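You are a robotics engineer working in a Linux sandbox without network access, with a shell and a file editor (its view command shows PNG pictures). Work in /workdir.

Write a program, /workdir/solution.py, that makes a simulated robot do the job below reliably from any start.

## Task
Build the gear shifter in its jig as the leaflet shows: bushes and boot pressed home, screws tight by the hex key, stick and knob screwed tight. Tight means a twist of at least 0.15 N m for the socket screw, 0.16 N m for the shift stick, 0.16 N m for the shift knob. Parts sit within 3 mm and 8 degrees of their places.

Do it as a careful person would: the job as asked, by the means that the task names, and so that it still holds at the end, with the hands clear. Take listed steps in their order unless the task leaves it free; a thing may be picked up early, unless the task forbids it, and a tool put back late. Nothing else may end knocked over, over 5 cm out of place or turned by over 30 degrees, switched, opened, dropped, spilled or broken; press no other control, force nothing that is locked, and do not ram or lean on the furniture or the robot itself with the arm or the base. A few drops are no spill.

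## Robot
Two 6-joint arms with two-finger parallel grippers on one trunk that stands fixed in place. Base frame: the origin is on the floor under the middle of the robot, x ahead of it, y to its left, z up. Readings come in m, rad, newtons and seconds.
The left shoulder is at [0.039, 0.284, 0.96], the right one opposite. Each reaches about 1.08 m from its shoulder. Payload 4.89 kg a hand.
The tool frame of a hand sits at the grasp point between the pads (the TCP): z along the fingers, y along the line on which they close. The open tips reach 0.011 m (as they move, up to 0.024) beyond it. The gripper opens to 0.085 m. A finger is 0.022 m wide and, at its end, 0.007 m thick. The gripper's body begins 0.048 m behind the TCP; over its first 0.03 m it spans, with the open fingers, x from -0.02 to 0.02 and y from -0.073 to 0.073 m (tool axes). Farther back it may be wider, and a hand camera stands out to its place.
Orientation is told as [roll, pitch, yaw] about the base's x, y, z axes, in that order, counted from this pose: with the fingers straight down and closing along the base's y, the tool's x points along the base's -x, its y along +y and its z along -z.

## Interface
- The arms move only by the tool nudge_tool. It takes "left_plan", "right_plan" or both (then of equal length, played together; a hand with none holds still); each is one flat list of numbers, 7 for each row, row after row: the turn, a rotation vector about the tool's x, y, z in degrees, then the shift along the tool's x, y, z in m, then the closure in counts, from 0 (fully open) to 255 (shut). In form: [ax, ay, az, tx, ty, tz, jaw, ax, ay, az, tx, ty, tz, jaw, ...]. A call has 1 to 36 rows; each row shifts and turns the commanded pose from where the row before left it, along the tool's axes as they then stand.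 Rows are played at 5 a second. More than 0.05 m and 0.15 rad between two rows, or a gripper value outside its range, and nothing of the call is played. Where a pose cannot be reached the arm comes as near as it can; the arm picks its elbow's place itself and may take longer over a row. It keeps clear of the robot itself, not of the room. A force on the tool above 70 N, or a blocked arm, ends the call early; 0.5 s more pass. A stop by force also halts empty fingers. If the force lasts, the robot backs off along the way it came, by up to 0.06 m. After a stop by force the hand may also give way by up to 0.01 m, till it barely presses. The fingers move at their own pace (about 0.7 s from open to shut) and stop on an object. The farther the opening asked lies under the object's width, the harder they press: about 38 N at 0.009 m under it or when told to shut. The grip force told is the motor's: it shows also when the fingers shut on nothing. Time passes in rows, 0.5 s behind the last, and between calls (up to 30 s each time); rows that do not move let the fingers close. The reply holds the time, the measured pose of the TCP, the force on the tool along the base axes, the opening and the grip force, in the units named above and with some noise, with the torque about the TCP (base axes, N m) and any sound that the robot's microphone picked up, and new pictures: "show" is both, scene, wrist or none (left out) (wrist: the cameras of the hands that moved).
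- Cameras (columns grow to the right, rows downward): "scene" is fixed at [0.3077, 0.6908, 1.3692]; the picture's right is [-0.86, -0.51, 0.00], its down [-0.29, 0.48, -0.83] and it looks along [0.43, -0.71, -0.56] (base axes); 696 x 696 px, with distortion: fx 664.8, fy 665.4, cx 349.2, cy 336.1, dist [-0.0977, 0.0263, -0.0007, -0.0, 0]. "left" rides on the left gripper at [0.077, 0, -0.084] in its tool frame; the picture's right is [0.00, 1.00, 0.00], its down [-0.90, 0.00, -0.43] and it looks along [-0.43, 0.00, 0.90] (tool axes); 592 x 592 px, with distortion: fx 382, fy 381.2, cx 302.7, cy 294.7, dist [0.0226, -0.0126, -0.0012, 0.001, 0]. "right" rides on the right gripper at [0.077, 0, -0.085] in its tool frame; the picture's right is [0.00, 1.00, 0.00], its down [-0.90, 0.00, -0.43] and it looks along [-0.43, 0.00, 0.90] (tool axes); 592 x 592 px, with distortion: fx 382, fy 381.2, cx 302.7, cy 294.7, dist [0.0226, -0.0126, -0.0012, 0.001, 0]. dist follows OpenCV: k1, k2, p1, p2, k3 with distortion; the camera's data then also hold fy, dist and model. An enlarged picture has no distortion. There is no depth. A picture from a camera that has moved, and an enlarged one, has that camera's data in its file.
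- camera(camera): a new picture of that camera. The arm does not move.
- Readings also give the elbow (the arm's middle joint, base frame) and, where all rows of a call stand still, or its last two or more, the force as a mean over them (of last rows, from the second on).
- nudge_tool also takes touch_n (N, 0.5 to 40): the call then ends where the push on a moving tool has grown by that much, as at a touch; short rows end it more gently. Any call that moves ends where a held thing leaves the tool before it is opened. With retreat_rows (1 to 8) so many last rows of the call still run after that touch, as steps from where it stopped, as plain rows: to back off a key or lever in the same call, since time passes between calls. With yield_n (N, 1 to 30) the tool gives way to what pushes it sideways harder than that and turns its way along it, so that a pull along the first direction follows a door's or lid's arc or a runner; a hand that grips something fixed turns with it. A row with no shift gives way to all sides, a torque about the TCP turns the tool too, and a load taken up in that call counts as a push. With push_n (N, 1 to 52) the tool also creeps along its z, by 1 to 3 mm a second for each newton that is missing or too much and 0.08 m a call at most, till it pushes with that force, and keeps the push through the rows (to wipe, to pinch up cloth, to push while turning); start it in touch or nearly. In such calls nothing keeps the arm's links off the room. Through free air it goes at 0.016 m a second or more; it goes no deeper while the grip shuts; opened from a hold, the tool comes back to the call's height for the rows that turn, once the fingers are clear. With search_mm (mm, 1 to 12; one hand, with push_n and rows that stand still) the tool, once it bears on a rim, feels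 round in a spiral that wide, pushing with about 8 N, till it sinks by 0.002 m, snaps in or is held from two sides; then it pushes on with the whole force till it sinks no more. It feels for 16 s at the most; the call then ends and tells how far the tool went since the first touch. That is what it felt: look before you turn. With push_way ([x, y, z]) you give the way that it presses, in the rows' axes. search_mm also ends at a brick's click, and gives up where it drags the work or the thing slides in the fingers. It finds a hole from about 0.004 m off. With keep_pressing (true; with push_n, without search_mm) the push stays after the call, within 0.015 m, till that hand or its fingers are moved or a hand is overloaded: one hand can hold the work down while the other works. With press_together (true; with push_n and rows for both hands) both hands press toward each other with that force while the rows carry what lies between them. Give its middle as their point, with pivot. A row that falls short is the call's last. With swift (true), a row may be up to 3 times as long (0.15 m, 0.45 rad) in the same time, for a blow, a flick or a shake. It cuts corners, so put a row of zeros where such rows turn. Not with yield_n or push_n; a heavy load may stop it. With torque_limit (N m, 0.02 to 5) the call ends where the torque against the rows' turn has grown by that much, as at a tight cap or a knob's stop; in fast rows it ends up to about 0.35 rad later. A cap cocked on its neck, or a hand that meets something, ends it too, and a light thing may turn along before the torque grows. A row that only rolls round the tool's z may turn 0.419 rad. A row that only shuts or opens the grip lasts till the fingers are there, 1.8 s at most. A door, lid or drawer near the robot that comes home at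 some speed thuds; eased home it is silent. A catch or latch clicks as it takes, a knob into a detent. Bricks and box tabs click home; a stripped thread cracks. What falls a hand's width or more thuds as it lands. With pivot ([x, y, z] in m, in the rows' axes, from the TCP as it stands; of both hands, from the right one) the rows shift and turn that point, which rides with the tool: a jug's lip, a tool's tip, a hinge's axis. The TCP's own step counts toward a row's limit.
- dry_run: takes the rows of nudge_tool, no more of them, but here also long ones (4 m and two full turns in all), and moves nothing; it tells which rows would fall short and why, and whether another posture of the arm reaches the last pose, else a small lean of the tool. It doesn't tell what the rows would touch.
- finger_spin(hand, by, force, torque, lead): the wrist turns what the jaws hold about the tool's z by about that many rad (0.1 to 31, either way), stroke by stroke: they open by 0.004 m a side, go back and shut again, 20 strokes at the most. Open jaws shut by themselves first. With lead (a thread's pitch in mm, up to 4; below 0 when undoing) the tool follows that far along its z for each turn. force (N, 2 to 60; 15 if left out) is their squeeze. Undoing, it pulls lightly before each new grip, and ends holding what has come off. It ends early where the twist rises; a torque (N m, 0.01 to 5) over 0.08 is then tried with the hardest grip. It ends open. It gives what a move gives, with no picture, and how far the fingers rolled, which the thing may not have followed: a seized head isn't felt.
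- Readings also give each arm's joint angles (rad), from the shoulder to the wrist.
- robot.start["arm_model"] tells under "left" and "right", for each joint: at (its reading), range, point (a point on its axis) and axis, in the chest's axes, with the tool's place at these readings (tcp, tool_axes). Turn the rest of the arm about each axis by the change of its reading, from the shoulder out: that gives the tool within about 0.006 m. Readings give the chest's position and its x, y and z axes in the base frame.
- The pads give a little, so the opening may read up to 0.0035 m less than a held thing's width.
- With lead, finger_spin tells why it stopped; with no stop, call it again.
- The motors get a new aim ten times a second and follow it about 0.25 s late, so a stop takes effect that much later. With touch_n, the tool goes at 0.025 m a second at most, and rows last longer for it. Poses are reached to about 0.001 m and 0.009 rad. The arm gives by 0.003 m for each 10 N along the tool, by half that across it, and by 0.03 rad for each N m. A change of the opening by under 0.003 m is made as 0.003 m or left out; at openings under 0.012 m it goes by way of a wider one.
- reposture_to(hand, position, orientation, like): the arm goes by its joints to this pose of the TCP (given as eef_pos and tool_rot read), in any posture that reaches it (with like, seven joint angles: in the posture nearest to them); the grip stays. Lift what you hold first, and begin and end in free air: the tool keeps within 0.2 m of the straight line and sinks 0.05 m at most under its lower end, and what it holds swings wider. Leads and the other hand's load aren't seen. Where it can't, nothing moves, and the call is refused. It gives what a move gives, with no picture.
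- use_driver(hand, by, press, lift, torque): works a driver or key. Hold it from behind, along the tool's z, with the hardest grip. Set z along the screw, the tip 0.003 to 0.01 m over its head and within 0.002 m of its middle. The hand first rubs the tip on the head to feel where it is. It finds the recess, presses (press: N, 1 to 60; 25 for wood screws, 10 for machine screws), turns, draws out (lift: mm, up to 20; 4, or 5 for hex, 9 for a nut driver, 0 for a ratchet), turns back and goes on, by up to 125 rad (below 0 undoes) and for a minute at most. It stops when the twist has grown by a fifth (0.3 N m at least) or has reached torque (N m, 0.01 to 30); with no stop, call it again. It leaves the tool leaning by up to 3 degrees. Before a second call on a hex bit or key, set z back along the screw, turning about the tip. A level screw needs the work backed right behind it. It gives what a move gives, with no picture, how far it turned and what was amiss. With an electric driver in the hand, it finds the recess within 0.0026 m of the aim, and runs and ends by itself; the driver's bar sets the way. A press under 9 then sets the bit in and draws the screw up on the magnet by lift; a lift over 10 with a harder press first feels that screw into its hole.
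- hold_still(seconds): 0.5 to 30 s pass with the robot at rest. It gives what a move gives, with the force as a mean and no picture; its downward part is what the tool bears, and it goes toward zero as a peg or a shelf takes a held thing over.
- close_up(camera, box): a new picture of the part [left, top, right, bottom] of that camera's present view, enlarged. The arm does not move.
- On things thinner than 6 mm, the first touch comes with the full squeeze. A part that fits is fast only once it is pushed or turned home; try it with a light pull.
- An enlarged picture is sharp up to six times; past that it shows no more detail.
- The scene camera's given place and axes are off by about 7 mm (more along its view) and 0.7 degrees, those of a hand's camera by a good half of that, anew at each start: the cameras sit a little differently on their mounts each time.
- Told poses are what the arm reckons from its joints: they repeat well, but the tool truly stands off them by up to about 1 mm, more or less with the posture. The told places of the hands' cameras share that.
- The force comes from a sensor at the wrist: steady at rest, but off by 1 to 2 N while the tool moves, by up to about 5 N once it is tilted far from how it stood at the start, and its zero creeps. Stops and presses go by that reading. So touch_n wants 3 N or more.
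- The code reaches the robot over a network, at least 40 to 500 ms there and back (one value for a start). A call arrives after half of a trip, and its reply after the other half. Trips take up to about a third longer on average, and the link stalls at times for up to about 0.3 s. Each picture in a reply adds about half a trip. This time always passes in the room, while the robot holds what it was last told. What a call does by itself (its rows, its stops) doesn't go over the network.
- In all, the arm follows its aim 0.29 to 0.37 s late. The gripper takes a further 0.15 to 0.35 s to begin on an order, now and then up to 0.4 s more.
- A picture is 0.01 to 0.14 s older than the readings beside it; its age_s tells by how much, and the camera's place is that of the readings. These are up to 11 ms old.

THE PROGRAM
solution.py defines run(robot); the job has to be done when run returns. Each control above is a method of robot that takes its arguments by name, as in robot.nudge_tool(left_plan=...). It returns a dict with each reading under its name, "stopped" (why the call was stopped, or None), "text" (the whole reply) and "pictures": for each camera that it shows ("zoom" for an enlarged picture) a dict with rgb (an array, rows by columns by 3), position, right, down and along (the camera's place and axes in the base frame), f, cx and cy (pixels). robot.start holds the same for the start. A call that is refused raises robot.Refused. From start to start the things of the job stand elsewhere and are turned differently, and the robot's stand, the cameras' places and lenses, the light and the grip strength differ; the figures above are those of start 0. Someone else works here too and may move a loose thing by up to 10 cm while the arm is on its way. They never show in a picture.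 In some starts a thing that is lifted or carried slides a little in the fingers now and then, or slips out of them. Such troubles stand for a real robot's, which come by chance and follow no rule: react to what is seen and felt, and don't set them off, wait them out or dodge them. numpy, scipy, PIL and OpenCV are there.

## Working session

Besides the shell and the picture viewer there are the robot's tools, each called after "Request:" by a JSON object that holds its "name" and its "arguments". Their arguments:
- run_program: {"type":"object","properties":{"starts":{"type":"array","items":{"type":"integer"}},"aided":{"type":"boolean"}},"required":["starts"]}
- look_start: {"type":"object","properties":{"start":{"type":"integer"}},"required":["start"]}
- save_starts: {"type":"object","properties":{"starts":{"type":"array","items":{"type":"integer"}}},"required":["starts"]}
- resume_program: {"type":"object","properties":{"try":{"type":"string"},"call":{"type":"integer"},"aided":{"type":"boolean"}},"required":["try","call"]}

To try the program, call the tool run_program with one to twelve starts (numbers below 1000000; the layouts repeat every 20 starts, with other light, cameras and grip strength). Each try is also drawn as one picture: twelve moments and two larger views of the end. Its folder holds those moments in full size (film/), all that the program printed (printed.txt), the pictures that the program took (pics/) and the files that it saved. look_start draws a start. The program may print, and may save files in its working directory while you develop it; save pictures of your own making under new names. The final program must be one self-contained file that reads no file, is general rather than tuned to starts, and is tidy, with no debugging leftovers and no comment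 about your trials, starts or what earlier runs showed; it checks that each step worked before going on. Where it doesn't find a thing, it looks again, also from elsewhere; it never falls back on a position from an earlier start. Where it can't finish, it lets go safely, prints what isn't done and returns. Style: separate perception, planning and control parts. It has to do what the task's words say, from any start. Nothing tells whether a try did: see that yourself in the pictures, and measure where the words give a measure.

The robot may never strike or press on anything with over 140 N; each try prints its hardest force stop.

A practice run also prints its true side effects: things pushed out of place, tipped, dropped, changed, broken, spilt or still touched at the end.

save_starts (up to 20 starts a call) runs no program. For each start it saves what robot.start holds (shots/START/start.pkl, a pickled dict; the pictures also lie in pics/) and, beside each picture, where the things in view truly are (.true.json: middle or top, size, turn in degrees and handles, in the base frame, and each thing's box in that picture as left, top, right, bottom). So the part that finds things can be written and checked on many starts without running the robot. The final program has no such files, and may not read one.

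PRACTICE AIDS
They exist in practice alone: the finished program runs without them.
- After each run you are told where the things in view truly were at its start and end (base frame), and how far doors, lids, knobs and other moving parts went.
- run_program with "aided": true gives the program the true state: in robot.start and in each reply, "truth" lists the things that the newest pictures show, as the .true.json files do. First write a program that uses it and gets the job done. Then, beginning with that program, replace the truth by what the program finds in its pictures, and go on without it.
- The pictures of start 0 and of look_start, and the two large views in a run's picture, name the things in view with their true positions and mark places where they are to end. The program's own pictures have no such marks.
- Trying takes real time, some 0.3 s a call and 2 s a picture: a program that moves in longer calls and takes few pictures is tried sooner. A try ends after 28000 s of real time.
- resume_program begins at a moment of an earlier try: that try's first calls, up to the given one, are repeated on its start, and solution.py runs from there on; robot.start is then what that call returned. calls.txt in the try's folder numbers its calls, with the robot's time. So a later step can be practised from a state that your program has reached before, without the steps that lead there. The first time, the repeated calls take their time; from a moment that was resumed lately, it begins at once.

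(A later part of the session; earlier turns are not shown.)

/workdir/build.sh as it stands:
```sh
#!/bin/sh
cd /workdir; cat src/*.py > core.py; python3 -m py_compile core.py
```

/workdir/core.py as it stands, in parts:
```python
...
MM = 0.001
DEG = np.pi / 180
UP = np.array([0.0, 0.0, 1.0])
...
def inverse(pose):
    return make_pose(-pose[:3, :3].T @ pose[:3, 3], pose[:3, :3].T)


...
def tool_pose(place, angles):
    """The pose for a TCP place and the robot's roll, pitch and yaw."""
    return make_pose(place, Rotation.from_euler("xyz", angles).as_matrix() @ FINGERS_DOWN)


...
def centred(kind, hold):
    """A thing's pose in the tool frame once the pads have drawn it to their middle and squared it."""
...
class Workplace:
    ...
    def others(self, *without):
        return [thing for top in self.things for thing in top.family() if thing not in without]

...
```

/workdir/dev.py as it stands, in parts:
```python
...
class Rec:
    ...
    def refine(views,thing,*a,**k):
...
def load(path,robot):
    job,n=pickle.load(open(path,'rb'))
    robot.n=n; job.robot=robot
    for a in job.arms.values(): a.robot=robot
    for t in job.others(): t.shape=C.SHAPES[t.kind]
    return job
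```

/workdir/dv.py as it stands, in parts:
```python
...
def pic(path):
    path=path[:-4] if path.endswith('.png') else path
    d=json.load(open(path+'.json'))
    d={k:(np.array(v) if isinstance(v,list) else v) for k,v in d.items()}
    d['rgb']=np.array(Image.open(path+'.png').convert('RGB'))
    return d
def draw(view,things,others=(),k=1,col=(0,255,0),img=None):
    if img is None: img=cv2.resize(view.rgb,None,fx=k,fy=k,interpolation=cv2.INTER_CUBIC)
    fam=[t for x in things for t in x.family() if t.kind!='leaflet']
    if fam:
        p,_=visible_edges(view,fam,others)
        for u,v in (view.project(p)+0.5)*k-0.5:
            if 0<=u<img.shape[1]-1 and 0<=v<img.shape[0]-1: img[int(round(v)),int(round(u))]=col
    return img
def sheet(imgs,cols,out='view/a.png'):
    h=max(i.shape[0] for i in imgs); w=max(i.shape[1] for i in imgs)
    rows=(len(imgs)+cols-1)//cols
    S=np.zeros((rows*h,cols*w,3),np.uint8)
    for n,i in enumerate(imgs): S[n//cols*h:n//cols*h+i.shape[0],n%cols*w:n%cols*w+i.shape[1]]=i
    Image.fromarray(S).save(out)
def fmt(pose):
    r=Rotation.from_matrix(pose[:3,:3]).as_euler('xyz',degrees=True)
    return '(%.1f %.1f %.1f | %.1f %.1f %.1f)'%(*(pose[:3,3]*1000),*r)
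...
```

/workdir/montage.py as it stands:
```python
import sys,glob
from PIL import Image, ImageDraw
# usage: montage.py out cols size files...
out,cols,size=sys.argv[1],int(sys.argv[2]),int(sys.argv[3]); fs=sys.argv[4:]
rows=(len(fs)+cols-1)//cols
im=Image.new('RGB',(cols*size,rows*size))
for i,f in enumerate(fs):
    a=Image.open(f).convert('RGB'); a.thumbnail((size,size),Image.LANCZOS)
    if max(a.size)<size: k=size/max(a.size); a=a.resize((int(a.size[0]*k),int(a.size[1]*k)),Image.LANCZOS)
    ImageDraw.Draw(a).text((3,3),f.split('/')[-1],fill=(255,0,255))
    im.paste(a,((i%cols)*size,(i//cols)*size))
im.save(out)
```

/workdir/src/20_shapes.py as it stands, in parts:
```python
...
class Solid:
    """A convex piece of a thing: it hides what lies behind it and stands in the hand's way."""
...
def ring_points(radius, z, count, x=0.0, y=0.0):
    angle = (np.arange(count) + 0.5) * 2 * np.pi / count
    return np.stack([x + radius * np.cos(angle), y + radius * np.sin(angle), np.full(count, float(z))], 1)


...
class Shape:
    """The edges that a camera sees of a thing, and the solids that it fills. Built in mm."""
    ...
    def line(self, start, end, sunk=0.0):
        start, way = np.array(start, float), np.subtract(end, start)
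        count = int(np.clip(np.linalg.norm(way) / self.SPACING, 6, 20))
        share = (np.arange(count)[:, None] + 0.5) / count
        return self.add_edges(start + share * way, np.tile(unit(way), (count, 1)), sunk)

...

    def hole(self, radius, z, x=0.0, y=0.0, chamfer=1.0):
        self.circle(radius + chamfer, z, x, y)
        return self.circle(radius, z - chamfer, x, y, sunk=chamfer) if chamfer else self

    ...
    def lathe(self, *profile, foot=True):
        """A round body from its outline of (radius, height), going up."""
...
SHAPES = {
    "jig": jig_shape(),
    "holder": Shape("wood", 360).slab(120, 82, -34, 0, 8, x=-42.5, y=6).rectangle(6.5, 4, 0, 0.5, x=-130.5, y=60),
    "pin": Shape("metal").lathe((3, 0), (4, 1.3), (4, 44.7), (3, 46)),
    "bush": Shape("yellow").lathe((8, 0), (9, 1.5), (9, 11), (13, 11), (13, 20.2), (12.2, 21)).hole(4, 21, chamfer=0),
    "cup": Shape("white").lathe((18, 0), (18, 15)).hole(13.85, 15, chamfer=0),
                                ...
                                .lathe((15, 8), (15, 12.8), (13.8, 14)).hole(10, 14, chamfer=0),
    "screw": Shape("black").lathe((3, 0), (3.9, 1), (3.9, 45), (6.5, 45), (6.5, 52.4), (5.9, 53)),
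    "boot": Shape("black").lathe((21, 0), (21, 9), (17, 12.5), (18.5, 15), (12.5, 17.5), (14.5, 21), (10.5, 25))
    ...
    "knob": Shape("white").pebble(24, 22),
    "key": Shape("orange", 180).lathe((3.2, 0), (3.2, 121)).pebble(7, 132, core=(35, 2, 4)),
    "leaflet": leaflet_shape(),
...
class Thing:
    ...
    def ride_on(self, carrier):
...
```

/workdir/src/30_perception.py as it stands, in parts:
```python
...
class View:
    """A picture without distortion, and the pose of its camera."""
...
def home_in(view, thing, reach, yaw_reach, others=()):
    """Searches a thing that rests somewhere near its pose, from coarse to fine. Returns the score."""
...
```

```bash
cd /workdir && awk '/saved plate/{f=1} f' runs/010_start7/log.txt | sed -e 's/joints allow a turn about the tool.s z of: \[[^]]*\]//' | cut -c1-210 | grep -v "^    fit holder" | sed -n '14,200p'
```

```text
  #76 t199.4 R 2r j180  -> [ 789.  -195.4  813.6] [ -0.1 -12.2  34.6] F[0.5 0.  0.4] T[0.   0.06 0.  ] o25.6 g0 
  #77 t200.8 R 2r j180  -> [ 789.9 -195.7  813.6] [ -0.2 -12.2  34.6] F[0.5 0.1 0. ] T[-0.01  0.04 -0.01] o25.6 g0 
  #78 t202.7 R 2r j252  -> [ 790.  -195.7  814.6] [  0.2 -12.5  34.6] F[0.1 0.8 0. ] T[-0.12  0.01 -0.05] o12.4 g32 
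  #79 t204.9 R 6r j252  -> [ 790.2 -195.9  852.2] [  0.2 -12.5  34.6] F[ 0.4  0.1 -0.5] T[-0.01  0.07 -0.04] o12.4 g32 
  #80 t210.1 R 20r j252  -> [809.8  94.1 898.5] [ -0.1 -12.3  -9.9] F[ 0.1  0.3 -0.1] T[-0.05  0.03 -0.03] o11.5 g32 
  #81 close_up right
    fit screw 0.52 (812.4 91.8 827.1 | 0.0 -1.1 -149.9) moved [ 0.03 -0.16  0.11]
    fit jig 0.57 (829.8 58.0 780.8 | 0.2 0.1 -90.1) moved [ 0.44 -1.37 -0.56]
  #82 t212.2 R 2r j252  -> [808.3  91.7 895.1] [  0.8 -13.1 -10.6] F[ 0.2  0.1 -0.6] T[-0.03  0.04 -0.02] o11.5 g32 
aligned (-32.3 -17.6 43.0 | -0.2 -0.1 -60.3)
  #83 t216.4 R 17r j252 {'touch_n': 8} -> [808.9  91.9 853.9] [  0.7 -13.3 -10.4] F[-0.1  0.4  0.2] T[-0.01 -0.05 -0.01] o11.5 g32 stopped in row 16 (right hand): the force on the tool changed by as much as was
down screw (-32.3 -17.0 1.8 | 0.0 -0.1 -60.1)
  #84 t218.2 R 4r j252  -> [808.9  91.9 853.9] [  0.7 -13.3 -10.4] F[0.1 0.2 2.2] T[-0.03 -0.02 -0.02] o11.5 g31 
push screw (-32.3 -17.0 1.8 | 0.0 -0.1 -60.1)
  #85 t220.1 R 4r j252  -> [808.9  91.9 853.9] [  0.7 -13.3 -10.4] F[-0.2 -0.3  5.7] T[-0.04  0.05 -0.03] o11.5 g32 
push screw (-32.3 -17.0 1.8 | 0.0 -0.1 -60.1)
  #86 t221.7 R 3r j252  -> [808.9  91.9 853.9] [  0.7 -13.3 -10.4] F[0.  0.1 3.9] T[-0.04  0.02 -0.04] o11.5 g32 
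  #87 t223.5 R 4r j252  -> [808.9  91.9 853.9] [  0.7 -13.3 -10.4] F[0.1 0.2 4.1] T[-0.06  0.03 -0.04] o11.5 g32 
  #88 t226.0 R 7r j252  -> [809.5  93.3 853.8] [  0.8 -13.4 -30.2] F[ 1.1 -0.9  4.4] T[0.03 0.06 0.02] o11.5 g32 
turn (-32.4 -16.6 1.7 | 0.1 0.1 -79.9)
  #89 t228.4 R 7r j252  -> [810.2  94.7 854. ] [  0.8 -13.5 -50.2] F[ 0.4 -0.7  3.6] T[-0.02  0.04  0.01] o11.5 g31 
turn (-32.4 -16.6 1.9 | 0.2 0.2 -99.9)
  #90 t230.2 R 7r j252  -> [810.3  95.  853.8] [  1.1 -13.3 -64.9] F[2.4 3.4 4.4] T[-0.01 -0.02  0.05] o11.5 g32 right hand out of reach, approached as far as the arm can: row 4 (row 4: joint 3 at its end (1 is
turn (-32.3 -17.1 1.7 | -0.1 0.3 -114.5)
  #91 t232.1 R 4r j252  -> [810.3  95.  853.8] [  1.1 -13.3 -65. ] F[1.9 2.6 1.5] T[ 0.09 -0.14  0.03] o11.5 g32 
pull (-32.3 -17.1 1.7 | -0.1 0.3 -114.6)
  #92 t233.9 R 4r j252  -> [810.3  95.  853.8] [  1.1 -13.3 -65. ] F[ 2.2  2.9 -0.1] T[ 0.04 -0.1   0.02] o11.5 g32 
pull (-32.3 -17.1 1.7 | -0.1 0.3 -114.6)
  #93 t235.8 R 4r j252  -> [810.3  95.  853.8] [  1.  -13.4 -64.9] F[ 4.2  2.5 -3.6] T[ 0.1  -0.14  0.07] o11.5 g32 
pull (-32.2 -17.2 1.7 | 0.0 0.3 -114.5)
  #94 t237.6 R 4r j252 {'touch_n': 5} -> [810.3  95.  853.8] [  1.1 -13.4 -64.9] F[2.4 2.7 1.5] T[ 0.06 -0.08  0.04] o11.5 g32 
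  #95 t240.3 R 2r j192  -> [810.3  95.  853.8] [  1.1 -13.4 -64.9] F[-0.1 -0.6 -0.8] T[0.05 0.   0.01] o20.8 g0 
  #96 t242.1 R 5r j192  -> [808.8  92.9 870.8] [  1.2 -13.4 -65.4] F[ 0.1 -0.1 -0.5] T[-0.01  0.01 -0.01] o20.8 g0 right hand out of reach, approached as far as the arm can: row 4 (row 4: joint 3 at its end (1 
  #97 close_up right
result screw (-32.6 -18.0 -3.5 | -2.2 -1.8 -114.5)
== saved screw1 at call 97 cpu 14
  #98 t248.7 R 23r j0  -> [ 780.  -229.8  871.7] [  0.1 -17.8  34.8] F[ 0.  -0.2 -0.2] T[ 0.05 -0.01 -0.02] o85.2 g0 
  #99 close_up right
    fit screw 0.66 (783.7 -228.1 743.1 | 0.1 0.2 -105.3) moved [0.08 0.04 0.14]
plan screw right 1.8 6 [  0.07 -18.22  34.67] [ -0.18 -18.08  89.94]
  #100 t252.6 R 9r j180  -> [ 779.7 -230.1  825.1] [  0.1 -18.5  34.8] F[ 0.7 -0.5  0.1] T[0.09 0.06 0.01] o24.8 g0 
  #101 t254.0 R 2r j180  -> [ 779.4 -230.2  826.3] [  0.1 -17.9  34.8] F[ 0.2  0.7 -0.1] T[-0.07  0.01 -0.04] o24.8 g0 
  #102 t255.5 R 2r j180  -> [ 779.6 -230.   825.1] [  0.4 -18.4  34.6] F[ 0.5 -0.1 -0.1] T[0.04 0.05 0.  ] o24.8 g0 
  #103 t256.9 R 2r j180  -> [ 779.5 -230.3  826.2] [  0.1 -18.   34.8] F[ 0.6 -0.2 -0.1] T[ 0.05  0.07 -0.01] o24.8 g0 
  #104 t258.3 R 2r j180  -> [ 779.4 -230.3  826.2] [ -0.3 -18.4  34.9] F[0.5 0.  0.1] T[ 0.01  0.06 -0.02] o24.8 g0 
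  #105 t260.2 R 4r j180 {'touch_n': 8} -> [ 779.8 -229.4  811. ] [  0.5 -18.4  34.6] F[ 0.7  0.3 -0.3] T[-0.02  0.06  0.  ] o24.8 g0 
  #106 t261.6 R 2r j180  -> [ 778.7 -230.   810.9] [  0.1 -18.   34.7] F[ 0.2 -0.1 -0.1] T[-0.01  0.01 -0.03] o24.8 g0 
  #107 t263.1 R 2r j180  -> [ 779.7 -230.4  812.1] [  0.1 -18.   34.7] F[ 0.5 -0.3  0. ] T[0.05 0.06 0.  ] o24.8 g0 
  #108 t264.5 R 2r j180  -> [ 779.4 -230.6  810.8] [  0.1 -18.7  34.7] F[-0.2 -0.2 -0.2] T[ 0.06 -0.07 -0.03] o24.8 g0 
  #109 t265.9 R 2r j180  -> [ 779.9 -229.6  812.3] [  0.1 -18.   34.7] F[ 0.4  0.3 -0.3] T[-0.02  0.02 -0.03] o24.8 g0 
  #110 t268.0 R 2r j252  -> [ 779.9 -229.6  812.3] [  0.1 -18.   34.2] F[ 0.5  0.  -0.1] T[ 0.04  0.06 -0.01] o12.7 g32 
  #111 t270.2 R 6r j252  -> [ 779.6 -229.7  849.5] [  0.1 -18.   34.2] F[ 0.4 -0.2 -0.5] T[ 0.04  0.03 -0.02] o12.7 g32 
  #112 t274.9 R 18r j252  -> [845.1  23.1 896.3] [  0.  -18.1  79.8] F[ 0.6  0.4 -0.1] T[-0.03  0.06  0.02] o12.7 g32 
  #113 close_up right
    fit screw 0.73 (846.3 26.8 827.5 | 0.8 0.2 -59.8) moved [ 0.01 -0.54  0.41]
    fit jig 0.47 (829.8 57.9 781.0 | 0.1 0.2 -89.7) moved [-0.06 -0.09  0.18]
  #114 t277.1 R 2r j252  -> [846.3  23.  892.8] [  0.5 -17.5  79.7] F[0.3 0.5 0.3] T[-0.06  0.03  0.  ] o12.7 g32 
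aligned (31.7 16.9 43.0 | -0.1 -0.0 30.0)
  #115 t282.0 R 18r j252 {'touch_n': 8} -> [846.4  22.5 849.6] [  0.4 -17.8  79.7] F[1.4 0.8 1.5] T[-0.04  0.1   0.04] o12.7 g32 stopped in row 18 (right hand): the force on the tool changed by as much as was a
down screw (32.1 17.1 -0.2 | 0.1 0.1 30.0)
  #116 t283.6 R 2r j192  -> [846.2  21.6 849.6] [  0.3 -17.3  79.7] F[0.4 0.4 0.7] T[-0.05  0.05  0.02] o21.6 g0 
  #117 t285.7 R 5r j192  -> [846.1  21.9 879.1] [  0.3 -17.3  79.7] F[0.3 0.6 0. ] T[-0.04  0.02  0.  ] o21.6 g0 
  #118 close_up right
result screw (33.4 16.7 -2.9 | -2.1 -2.1 30.0)
== saved screw2 at call 118 cpu 15
right 1.8133509627273399 [  0.03 -17.99  74.7 ] [  0. -18.  30.]
  #119 t290.5 R 15r j0  -> [ 823.4 -307.4  945.4] [  0.2 -18.   74.4] F[0.9 0.2 0.1] T[0.   0.1  0.03] o85.2 g0 
  #120 camera right
  #121 close_up right
    fit key 0.72 (824.8 -307.5 742.5 | 0.2 -1.1 -105.5) moved [ 0.18 -0.48 -0.36]
  #122 t293.9 R 4r j160  -> [ 823.5 -306.9  924.8] [  0.  -16.9  74.6] F[0.7 0.6 0.1] T[-0.05  0.08  0.01] o31.2 g0 
  #123 t296.7 R 9r j160 {'touch_n': 8} -> [ 824.4 -306.6  884.8] [ -0.5 -16.9  74.7] F[0.8 0.2 0.2] T[-0.01  0.08  0.01] o31.2 g0 
  #124 t298.2 R 2r j160  -> [ 823.4 -306.5  885.4] [  0.  -16.9  74.6] F[0.4 0.1 0.2] T[ 0.    0.04 -0.02] o31.2 g0 
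  #125 t299.6 R 2r j160  -> [ 824.3 -307.6  885.1] [  0.  -16.9  74.6] F[0.2 0.2 0.7] T[-0.02  0.02 -0.01] o31.2 g0 
  #126 t301.1 R 2r j160  -> [ 824.4 -306.4  885.4] [  0.  -16.9  74.6] F[-0.1  0.3  0.2] T[-0.02 -0.04 -0.03] o31.2 g0 
  #127 t302.5 R 2r j160  -> [ 823.  -307.5  885.3] [ -0.5 -16.9  74.7] F[ 0.6 -0.3  0. ] T[0.08 0.05 0.02] o31.2 g0 
  #128 t304.3 R 2r j255  -> [ 823.  -307.4  885.3] [ -0.5 -16.9  74.7] F[0.7 0.2 0. ] T[0.   0.07 0.01] o18.0 g32 
  #129 t306.5 R 6r j255  -> [ 823.3 -307.3  923.6] [ -0.5 -16.9  74.7] F[ 0.6  0.7 -0.8] T[-0.09  0.07 -0.01] o18.0 g32 
  #130 t312.2 R 23r j255  -> [845.6  24.1 981.5] [  0.  -18.2  90.2] F[ 0.7  0.8 -0.4] T[-0.09  0.05  0.03] o18.0 g32 
  #131 camera right
  #132 close_up right
  #133 t314.9 R 2r j255  -> [846.3  20.6 976.7] [ -0.3 -21.3  90.3] F[ 1.   0.6 -0.2] T[-0.07  0.09  0.04] o18.0 g32 
  #134 t316.4 R 2r j255  -> [846.3  20.  977.2] [ -0.9 -21.3  90.5] F[ 1.   0.9 -0.3] T[-0.1   0.1   0.04] o18.0 g32 
  #135 t317.8 R 2r j255  -> [846.2  20.  977.2] [ -0.9 -21.3  90.5] F[ 1.   0.8 -0.3] T[-0.09  0.1   0.04] o18.0 g32 
  #136 t319.2 R 2r j255  -> [846.4  20.  976.3] [ -0.8 -20.7  90.5] F[ 0.9  0.6 -0.5] T[-0.04  0.1   0.04] o18.0 g32 
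  #137 close_up right
  #138 t321.4 R 2r j255  -> [845.3  20.2 977.2] [ -0.9 -21.6  90.5] F[ 0.6  1.2 -0.1] T[-0.16  0.07  0.02] o18.0 g32 
  #139 t322.8 R 2r j255  -> [846.3  19.9 977. ] [ -0.9 -21.6  90.5] F[ 0.7  1.  -0.5] T[-0.1   0.06  0.02] o18.0 g32 
  #140 t324.2 R 2r j255  -> [846.3  19.9 977.1] [ -1.  -21.6  90.5] F[ 0.7  1.  -0.7] T[-0.09  0.07  0.03] o18.0 g31 
  #141 t325.7 R 2r j255  -> [845.6  20.2 977. ] [ -0.9 -21.1  90.5] F[ 0.6  0.4 -0.3] T[-0.05  0.05  0.02] o18.0 g31 
  #142 close_up right
== saved keyhover at call 142 cpu 16
aligned (0.6 -0.8 2.5 | -0.1 -0.4 -29.9)
  #143 t328.3 R 8r j255 {'touch_n': 5} -> [845.2  19.7 975. ] [ -0.9 -21.2  90.5] F[1.1 1.1 1.2] T[-0.1   0.07  0.05] o18.0 g32 stopped in row 5 (right hand): the force on the tool changed by as much as was ask
down (0.7 -1.3 0.5 | -0.1 -0.3 -29.9)
  #144 t329.9 R 3r j255  -> [845.2  19.6 975. ] [ -0.9 -21.2  90.5] F[1.  0.8 3.4] T[-0.08  0.08  0.05] o18.0 g32 
press (0.8 -1.3 0.5 | -0.1 -0.3 -29.9)
  #145 close_up right
  #146 t332.7 R 6r j255 {'torque_limit': 0.2} -> [841.4  21.3 975. ] [ -0.8 -21.5  60.4] F[0.6 0.6 2.8] T[ 0.01  0.09 -0.01] o18.0 g33 
turn (-0.4 -0.7 0.6 | -0.1 -0.0 -60.0)
  #147 t334.9 R 6r j255 {'torque_limit': 0.2} -> [838.4  25.2 974.9] [ -0.9 -21.5  30.4] F[0.1 0.5 2.6] T[ 0.    0.03 -0.07] o18.0 g31 
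turn (-0.9 -0.6 0.5 | -0.1 0.0 -90.0)
  #148 t337.2 R 6r j255 {'torque_limit': 0.2} -> [838.3  30.4 974.8] [ -1.  -21.2   0.6] F[-0.6 -0.1  2.6] T[ 0.02  0.1  -0.04] o18.0 g32 
turn (-1.5 -0.5 0.4 | 0.0 -0.3 -119.9)
  #149 t339.4 R 6r j255 {'torque_limit': 0.2} -> [840.5  34.1 974.7] [ -0.8 -21.2 -29.3] F[-1.2  0.3  2.5] T[ 0.04 -0.07  0.  ] o18.0 g32 
turn (-1.6 0.4 0.3 | -0.2 -0.3 -149.7)
  #150 close_up right
  #151 t344.9 R 19r j255  -> [846.   20.3 975.6] [ -0.7 -21.4  90.4] F[ 1.   1.  -0.4] T[-0.09  0.1   0.03] o18.0 g32 
back (-0.2 -0.3 1.5 | -0.2 -0.1 -30.0)
  #152 close_up right
  #153 t347.2 R 8r j255 {'touch_n': 5} -> [846.6  20.3 974.9] [ -0.8 -21.5  90.4] F[0.5 0.6 0.9] T[-0.03  0.    0.  ] o18.0 g32 stopped in row 4 (right hand): the force on the tool changed by as much as was ask
down (0.1 0.6 0.4 | -0.1 -0.0 -30.0)
  #154 t348.9 R 3r j255  -> [846.6  20.2 974.8] [ -0.8 -21.5  90.4] F[0.4 0.6 2.8] T[0.01 0.01 0.01] o18.0 g32 
press (0.1 0.5 0.3 | -0.1 -0.0 -30.0)
  #155 close_up right
  #156 t351.7 R 6r j255 {'torque_limit': 0.2} -> [842.5  21.4 974.9] [ -0.9 -21.8  60.2] F[0.4 0.9 2.9] T[0.04 0.16 0.02] o18.0 g32 
turn (0.1 1.2 0.8 | -0.1 0.3 -60.2)
  #157 t353.9 R 6r j255 {'torque_limit': 0.2} -> [839.5  24.9 974.5] [ -1.  -21.8  30.3] F[ 0.4 -0.2  2.3] T[ 0.06  0.07 -0.02] o18.0 g32 
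turn (0.4 0.9 0.4 | -0.0 0.3 -90.1)
  #158 t356.2 R 6r j255 {'torque_limit': 0.2} -> [838.9  29.4 974.7] [ -1.2 -21.5   0.5] F[-0.5  0.   2.5] T[ 0.01  0.1  -0.03] o18.0 g32 
turn (0.5 -0.1 0.5 | 0.2 -0.0 -120.0)
  #159 t358.4 R 6r j255 {'torque_limit': 0.2} -> [840.3  32.6 974.5] [ -1.1 -21.8 -29.5] F[-0.1  0.1  2. ] T[ 0.1  -0.07  0.  ] o18.0 g32 
turn (1.4 -0.3 0.4 | 0.1 0.3 -150.0)
  #160 close_up right
  #161 t363.9 R 19r j255  -> [846.   20.2 975.3] [ -1.1 -21.6  90.8] F[ 0.3  1.2 -0.3] T[-0.16  0.01  0.01] o18.0 g32 
back (0.2 0.6 1.1 | 0.1 0.1 -29.7)
  #162 close_up right
  #163 t366.4 R 8r j255 {'touch_n': 5} -> [845.8  20.1 974.7] [ -1.2 -21.6  90.7] F[0.7 1.1 0.4] T[-0.04  0.02  0.02] o18.0 g32 stopped in row 5 (right hand): the force on the tool changed by as much as was ask
down (-0.0 0.9 0.5 | 0.3 0.1 -29.9)
  #164 t368.0 R 3r j255  -> [845.8  20.1 974.6] [ -1.2 -21.7  90.7] F[0.7 0.9 2.9] T[-0.05  0.05  0.02] o18.0 g32 
press (-0.3 1.0 0.4 | 0.3 0.2 -29.9)
  #165 close_up right
  #166 t370.9 R 6r j255 {'torque_limit': 0.2} -> [842.   21.7 974.7] [ -1.1 -21.5  60.4] F[1.3 0.8 3.3] T[ 0.13 -0.06  0.  ] o18.0 g32 
turn (0.5 0.1 0.4 | 0.1 -0.1 -60.0)
  #167 t373.1 R 6r j255 {'torque_limit': 0.2} -> [839.4  25.4 974.6] [ -1.2 -21.5  30.7] F[ 1.6 -0.3  3.9] T[ 0.01 -0.04 -0.02] o18.0 g32 
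turn (0.6 0.1 0.4 | 0.3 -0.1 -89.8)
  #168 t375.3 R 6r j255 {'torque_limit': 0.2} -> [838.8  29.7 974.5] [ -0.9 -21.4   0.2] F[-0.1 -0.5  3.6] T[ 0.04  0.   -0.01] o18.0 g32 
turn (-0.2 -0.1 0.2 | 0.0 -0.1 -120.1)
  #169 t377.6 R 6r j255 {'torque_limit': 0.2} -> [840.   33.8 974.1] [ -1.1 -21.5 -29.3] F[-0.6 -0.2  3.7] T[ 0.09 -0.04  0.02] o18.0 g32 
turn (-0.3 -0.6 -0.1 | 0.2 0.0 -149.7)
  #170 close_up right
  #171 t383.1 R 19r j255  -> [847.   20.2 975. ] [ -0.8 -21.8  90.6] F[1.  1.3 0. ] T[-0.18  0.09  0.06] o18.0 g32 
back (0.1 0.9 0.9 | -0.1 0.2 -29.8)
  #172 close_up right
  #173 t385.5 R 7r j255 {'touch_n': 5} -> [846.7  20.4 974.5] [ -0.8 -21.3  90.5] F[1.1 0.7 0.6] T[-0.04  0.07  0.03] o18.0 g32 stopped in row 4 (right hand): the force on the tool changed by as much as was ask
down (0.0 0.6 0.1 | -0.1 -0.2 -30.0)
  #174 t387.2 R 3r j255  -> [847.1  20.5 974.3] [ -0.8 -21.3  90.5] F[1.1 0.9 2.4] T[-0.04  0.1   0.04] o18.0 g31 
press (0.1 1.0 -0.1 | -0.1 -0.2 -30.0)
  #175 t389.4 R 6r j255 {'torque_limit': 0.2} -> [842.8  21.7 974.3] [ -0.7 -21.5  60.3] F[0.6 1.2 3.8] T[ 0.18 -0.02 -0.01] o18.0 g32 
turn (-0.3 0.7 -0.1 | -0.2 -0.0 -60.1)
  #176 t391.6 R 6r j255 {'torque_limit': 0.2} -> [839.7  24.4 974.3] [ -0.7 -21.6  30.5] F[0.2 0.1 2.7] T[ 0.1   0.04 -0.02] o18.0 g32 
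turn (-0.0 0.4 -0.0 | -0.3 0.1 -89.9)
  #177 t393.9 R 6r j255 {'torque_limit': 0.2} -> [838.9  29.  974.6] [ -0.8 -21.4   0.4] F[-0.5 -0.6  1.9] T[ 0.01 -0.04 -0.03] o18.0 g32 
turn (-0.3 -0.1 0.2 | -0.2 -0.1 -120.0)
  #178 t396.1 R 6r j255 {'torque_limit': 0.2} -> [840.9  32.4 974.2] [ -1.  -21.3 -29.4] F[-0.9  0.5  2.5] T[ 0.03  0.   -0.01] o18.0 g32 
turn (0.4 -0.3 -0.2 | -0.0 -0.2 -149.9)
  #179 t400.9 R 19r j255  -> [846.   20.1 976.3] [ -1.  -21.5  90.4] F[ 0.7  0.9 -0.7] T[-0.08  0.07  0.02] o18.0 g32 
back (-0.3 0.4 1.9 | 0.0 -0.0 -30.1)
  #180 t402.9 R 8r j255 {'touch_n': 5} -> [846.   20.2 974.3] [ -1.1 -21.6  90.4] F[0.9 0.6 0.8] T[-0.05  0.07  0.05] o18.0 g32 stopped in row 5 (right hand): the force on the tool changed by as much as was ask
down (-0.4 0.8 -0.0 | 0.1 0.1 -30.1)
  #181 t404.5 R 3r j255  -> [846.   20.1 974.3] [ -1.1 -21.6  90.4] F[0.7 0.2 3. ] T[0.   0.06 0.03] o18.0 g31 
press (-0.4 0.8 -0.0 | 0.1 0.1 -30.1)
  #182 t406.7 R 6r j255 {'torque_limit': 0.2} -> [842.5  21.4 974.3] [ -1.2 -21.6  60.6] F[0.5 0.5 3.6] T[ 0.06  0.08 -0.03] o18.0 g32 
turn (0.7 1.1 -0.0 | 0.2 0.1 -60.0)
  #183 t409.0 R 6r j255 {'torque_limit': 0.2} -> [839.6  24.9 974. ] [ -1.2 -21.6  30.6] F[0.1 0.  2.8] T[ 0.01  0.   -0.04] o18.0 g32 
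turn (0.7 0.6 -0.3 | 0.2 0.1 -90.0)
  #184 t411.3 R 6r j255 {'torque_limit': 0.2} -> [839.4  28.9 974.2] [ -1.1 -21.6   0.4] F[-0.8 -0.6  2.2] T[0.14 0.02 0.  ] o18.0 g32 
turn (0.9 0.5 -0.1 | 0.1 0.1 -120.1)
  #185 t413.5 R 6r j255 {'torque_limit': 0.2} -> [840.6  32.  973.9] [ -1.2 -21.6 -29.5] F[-2.2  0.3  4.1] T[ 0.08  0.06 -0.01] o18.0 g32 
turn (1.5 -0.9 -0.4 | 0.2 0.1 -150.1)
  #186 t418.3 R 19r j255  -> [846.4  19.9 975.3] [ -1.  -21.2  90.8] F[ 0.4  0.4 -0.7] T[-0.01  0.02  0.  ] o18.0 g31 
back (0.8 0.4 0.9 | 0.1 -0.3 -29.7)
  #187 t420.1 R 7r j255 {'touch_n': 5} -> [846.2  20.  974.1] [ -1.  -21.3  90.7] F[1.  0.8 0.5] T[-0.03  0.03  0.02] o18.0 g32 stopped in row 4 (right hand): the force on the tool changed by as much as was ask
down (0.3 0.3 -0.3 | 0.0 -0.2 -29.8)
  #188 t421.8 R 3r j255  -> [846.2  19.9 974.1] [ -1.  -21.3  90.7] F[0.8 0.5 3.2] T[-0.04  0.04  0.02] o18.0 g31 
press (0.4 0.2 -0.3 | 0.0 -0.2 -29.8)
  #189 t424.0 R 6r j255 {'torque_limit': 0.2} -> [842.7  21.2 974.2] [ -0.8 -21.5  60.6] F[0.5 0.5 4.1] T[-0.01  0.07  0.01] o18.0 g32 
turn (0.3 0.4 -0.2 | -0.1 -0.0 -59.8)
  #190 t426.3 R 6r j255 {'torque_limit': 0.2} -> [839.9  24.3 974. ] [ -0.6 -21.6  30.4] F[0.  0.4 2.9] T[ 0.01  0.04 -0.05] o18.0 g32 
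turn (-0.1 0.5 -0.3 | -0.4 0.1 -89.9)
  #191 t428.5 R 6r j255 {'torque_limit': 0.2} -> [838.9  28.9 974.1] [ -0.7 -21.4   0.7] F[0.4 0.9 1.6] T[ 0.11 -0.1  -0.06] o18.0 g31 
turn (-0.5 0.0 -0.3 | -0.3 -0.1 -119.7)
  #192 t430.7 R 6r j255 {'torque_limit': 0.2} -> [840.4  32.4 974.2] [ -0.8 -21.5 -29.4] F[-0.8  0.1  2.1] T[ 0.06 -0.08  0.01] o18.0 g32 
turn (0.3 -0.1 -0.1 | -0.2 0.0 -149.8)
  #193 t435.6 R 19r j255  -> [845.9  19.8 975.5] [ -1.1 -21.7  90.5] F[ 0.9  0.8 -0.3] T[-0.1   0.1   0.04] o18.0 g32 
back (-0.4 0.7 1.2 | 0.1 0.2 -30.1)
== saved keyend at call 193 cpu 16
```

```bash
cd /workdir && ls runs/010_start7/pics | grep png | tail -16; python3 montage.py view/a.png 4 400 $(ls runs/010_start7/pics/*.png | tail -14 | head -8)
```

```text
148_zoom.png
150_right.png
151_zoom.png
163_right.png
164_zoom.png
169_zoom.png
174_zoom.png
178_zoom.png
183_zoom.png
185_zoom.png
189_zoom.png
194_zoom.png
196_zoom.png
200_zoom.png
205_zoom.png
207_zoom.png
```

View /workdir/view/a.png

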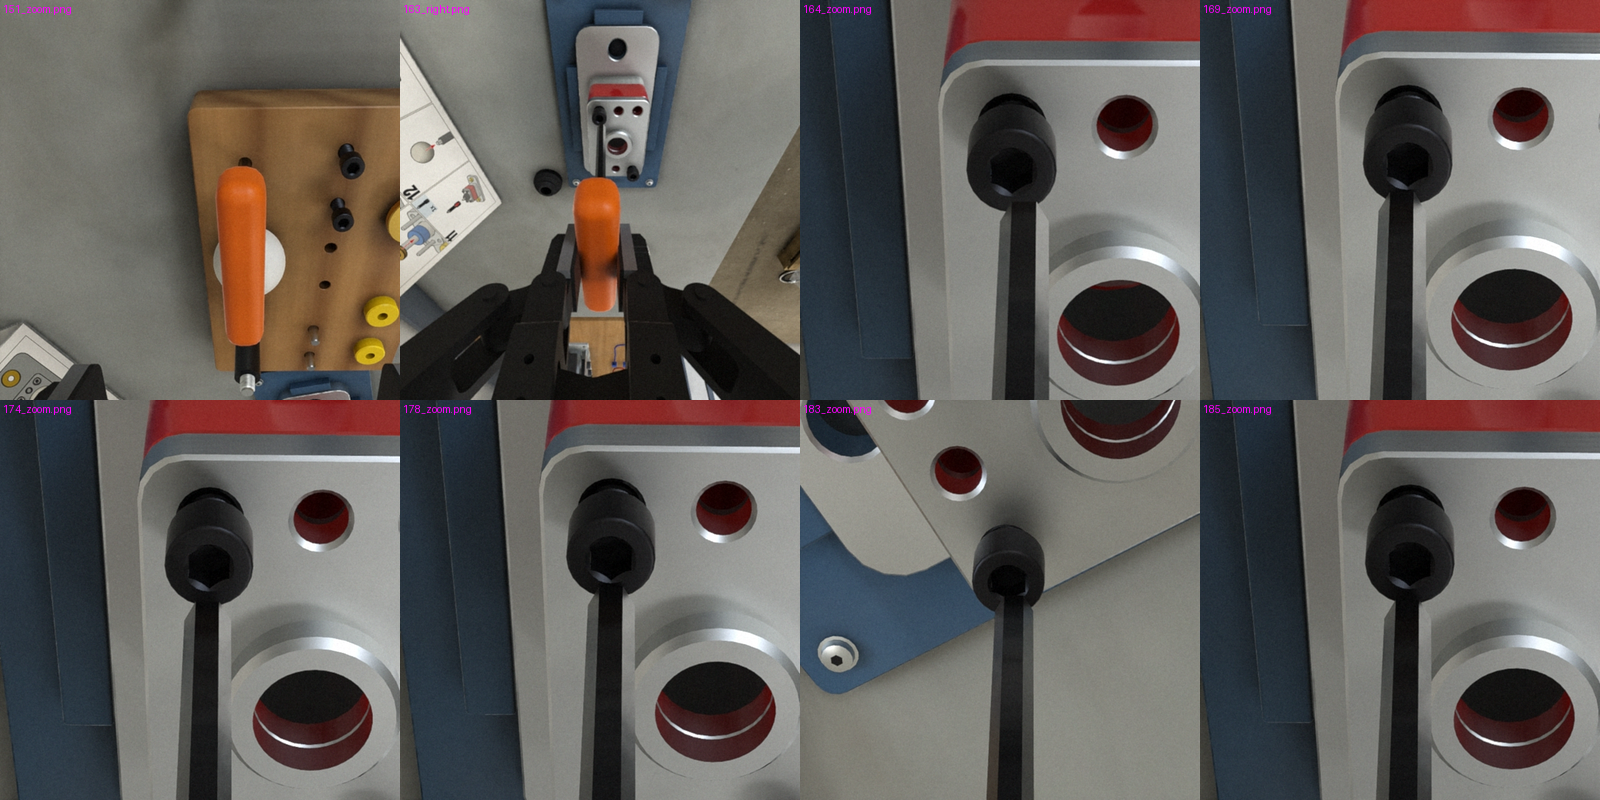

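```bash
cd /workdir && grep -n "fit key\|fit screw" runs/010_start7/log.txt | tail -8; ls runs/010_start7/ov | tail -5; python3 - <<'EOF'
from dv import *
import glob
fs=sorted(glob.glob('runs/010_start7/ov/*.jpg'))[-3:]
ims=[np.array(Image.open(f)) for f in fs]
a=pic('runs/010_start7/pics/164_zoom')['rgb']
print(a.shape)
b=(255*(a/255.)**0.45).astype(np.uint8)
ims=[cv2.resize(i,(700,700)) for i in [ims[0],ims[1]]]+[cv2.resize(b[100:400,50:350],(700,700),interpolation=cv2.INTER_CUBIC)]
c=pic('runs/010_start0/pics/'+sorted(f for f in os.listdir('runs/010_start0/pics') if f.endswith('zoom.png'))[-11])['rgb']
ims.append(cv2.resize((255*(c/255.)**0.45).astype(np.uint8),(700,700),interpolation=cv2.INTER_CUBIC))
sheet(ims,2)
EOF
```

```text
104:    fit screw 0.65 (792.7 -194.5 743.4 | 0.1 0.2 -105.3) moved [-0.09 -0.02  0.24]
119:    fit screw 0.52 (812.4 91.8 827.1 | 0.0 -1.1 -149.9) moved [ 0.03 -0.16  0.11]
152:    fit screw 0.66 (783.7 -228.1 743.1 | 0.1 0.2 -105.3) moved [0.08 0.04 0.14]
168:    fit screw 0.73 (846.3 26.8 827.5 | 0.8 0.2 -59.8) moved [ 0.01 -0.54  0.41]
184:    fit key 0.72 (824.8 -307.5 742.5 | 0.2 -1.1 -105.5) moved [ 0.18 -0.48 -0.36]
0068_014.jpg
0081_015.jpg
0099_016.jpg
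0113_017.jpg
0121_018.jpg
(592, 592, 3)
```

View /workdir/view/a.png

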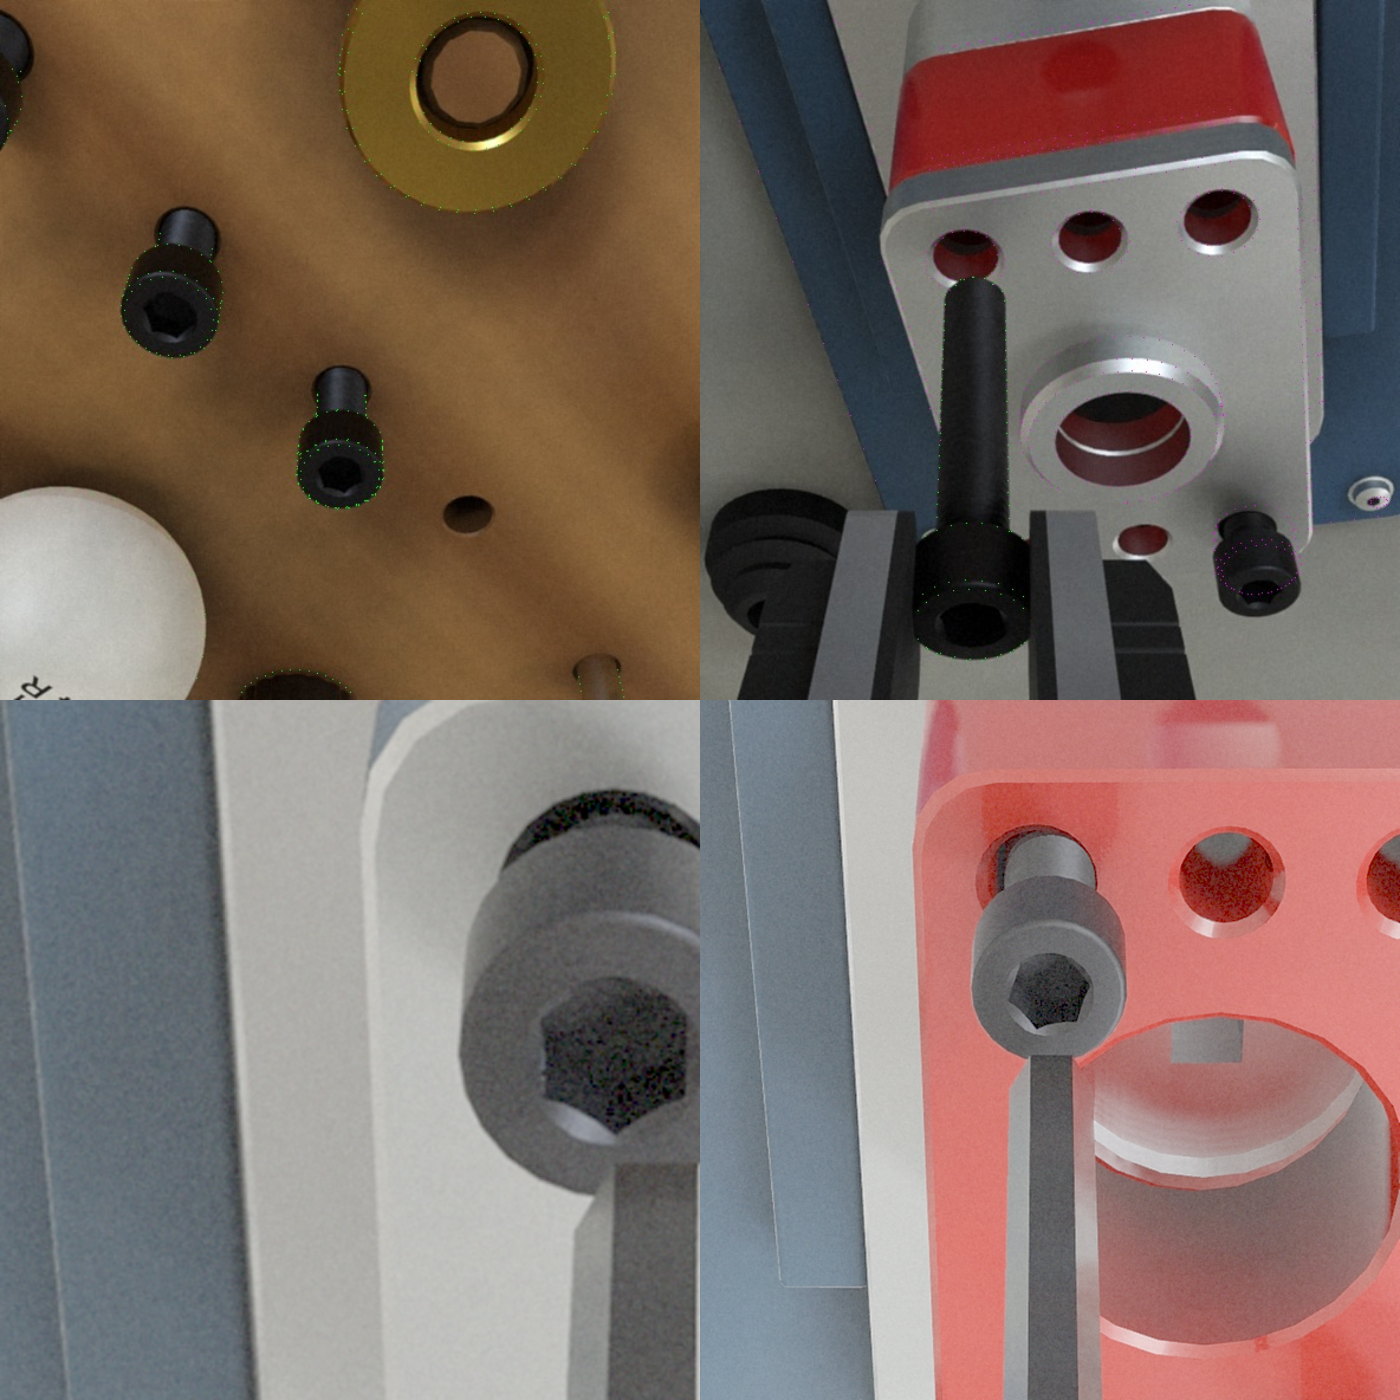

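```bash
cd /workdir && python3 - <<'EOF'
import re
s=open('src/20_shapes.py').read()
s=s.replace('''    def hole(self, radius''','''    def hexagon(self, flats, z, sunk=0.0):
        corners = ring_points(flats / np.sqrt(3), z, 6)
        for start, end in zip(corners, np.roll(corners, 1, axis=0)):
            self.line(start, end, sunk)
        return self

    def hex_bar(self, flats, length):
        corners = ring_points(flats / np.sqrt(3), 0, 6)
        self.solids.append(Solid(np.vstack([corners, corners + length * UP])))
        for corner in corners:
            self.line(corner + UP, corner + 25 * UP).line(corner + 25 * UP, corner + length * UP)
        return self.hexagon(flats, 0)

    def hole(self, radius''')
s=s.replace('''"screw": Shape("black").lathe((3, 0), (3.9, 1), (3.9, 45), (6.5, 45), (6.5, 52.4), (5.9, 53)),''','''"screw": Shape("black").lathe((3, 0), (3.9, 1), (3.9, 45), (6.5, 45), (6.5, 52.4), (5.9, 53)),''')
s=s.replace('''Shape("orange", 180).lathe((3.2, 0), (3.2, 121)).pebble''','''Shape("orange", 180).hex_bar(6, 121).pebble''')
open('src/20_shapes.py','w').write(s)
EOF
./build.sh; cat > t7.py <<'EOF'
from dv import *
import dev
np.set_printoptions(precision=2,suppress=True)
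job,n=pickle.load(open('runs/010_start7/screw2.pkl','rb'))
for t in job.others(): t.shape=SHAPES[t.kind]
arm=job.arms['right']
key=next(t for t in job.others() if t.kind=='key')
v=View(pic('runs/010_start7/pics/151_zoom'),arm.correction,'right',0.085)
home_in(v,job.holder,8*MM,1.5*DEG,job.others()); refine([v],job.holder,(3,3,.3,.05,.05,1),job.others())
print(fmt(key.pose)); print(refine([v],key,(1,1,.3,.5,.5,3),job.others()),fmt(key.pose))
ims=[draw(v,[key],job.others())]
# grasp
off=v.tool[:3,3]-np.array([823.4,-307.4,945.4])*MM
tool=tool_pose(np.array([823.0,-307.4,885.3])*MM+off,np.array([-0.5,-16.9,74.7])*DEG)
hold=centred('key',inverse(tool)@key.pose); print('hold',fmt(hold))
key.ride_on(None)
for f in ('163_right','164_zoom','169_zoom'):
    v=View(pic('runs/010_start7/pics/'+f),arm.correction,'right',0.018)
    key.pose=v.tool@hold
    img=draw(v,[key],job.others(),k=1,col=(255,0,0))
    if f=='163_right':
        print(refine([v],key,(1,0.3,1,1,2,0.5),job.others(),v.tool[:3,:3],spreads=(6,4,2.5,1.5,1)),fmt(inverse(v.tool)@key.pose))
    else:
        print(refine([v],key,(0.5,0.3,0.5,1,2,0.5),job.others(),v.tool[:3,:3],spreads=(14,10,6,4,2.5,1.5,1)),fmt(inverse(v.tool)@key.pose))
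    draw(v,[key],job.others(),img=img)
    ims.append(img)
sheet([cv2.resize(i,(740,740),interpolation=cv2.INTER_NEAREST) for i in ims],2)
EOF
python3 t7.py
```

```text
(824.9 -304.8 742.8 | -0.0 -0.0 -105.3)
0.7150152551423367 (824.4 -307.2 742.4 | 0.0 -1.0 -105.5)
hold (40.0 -0.0 137.1 | 180.0 17.9 0.0)
0.8021212442506281 (39.4 0.2 138.6 | 179.9 17.6 -0.0)
0.46767425645469657 (42.0 0.5 136.9 | 179.7 19.7 -0.2)
0.7819553283321181 (37.2 0.4 137.8 | 179.8 15.7 -0.2)
```

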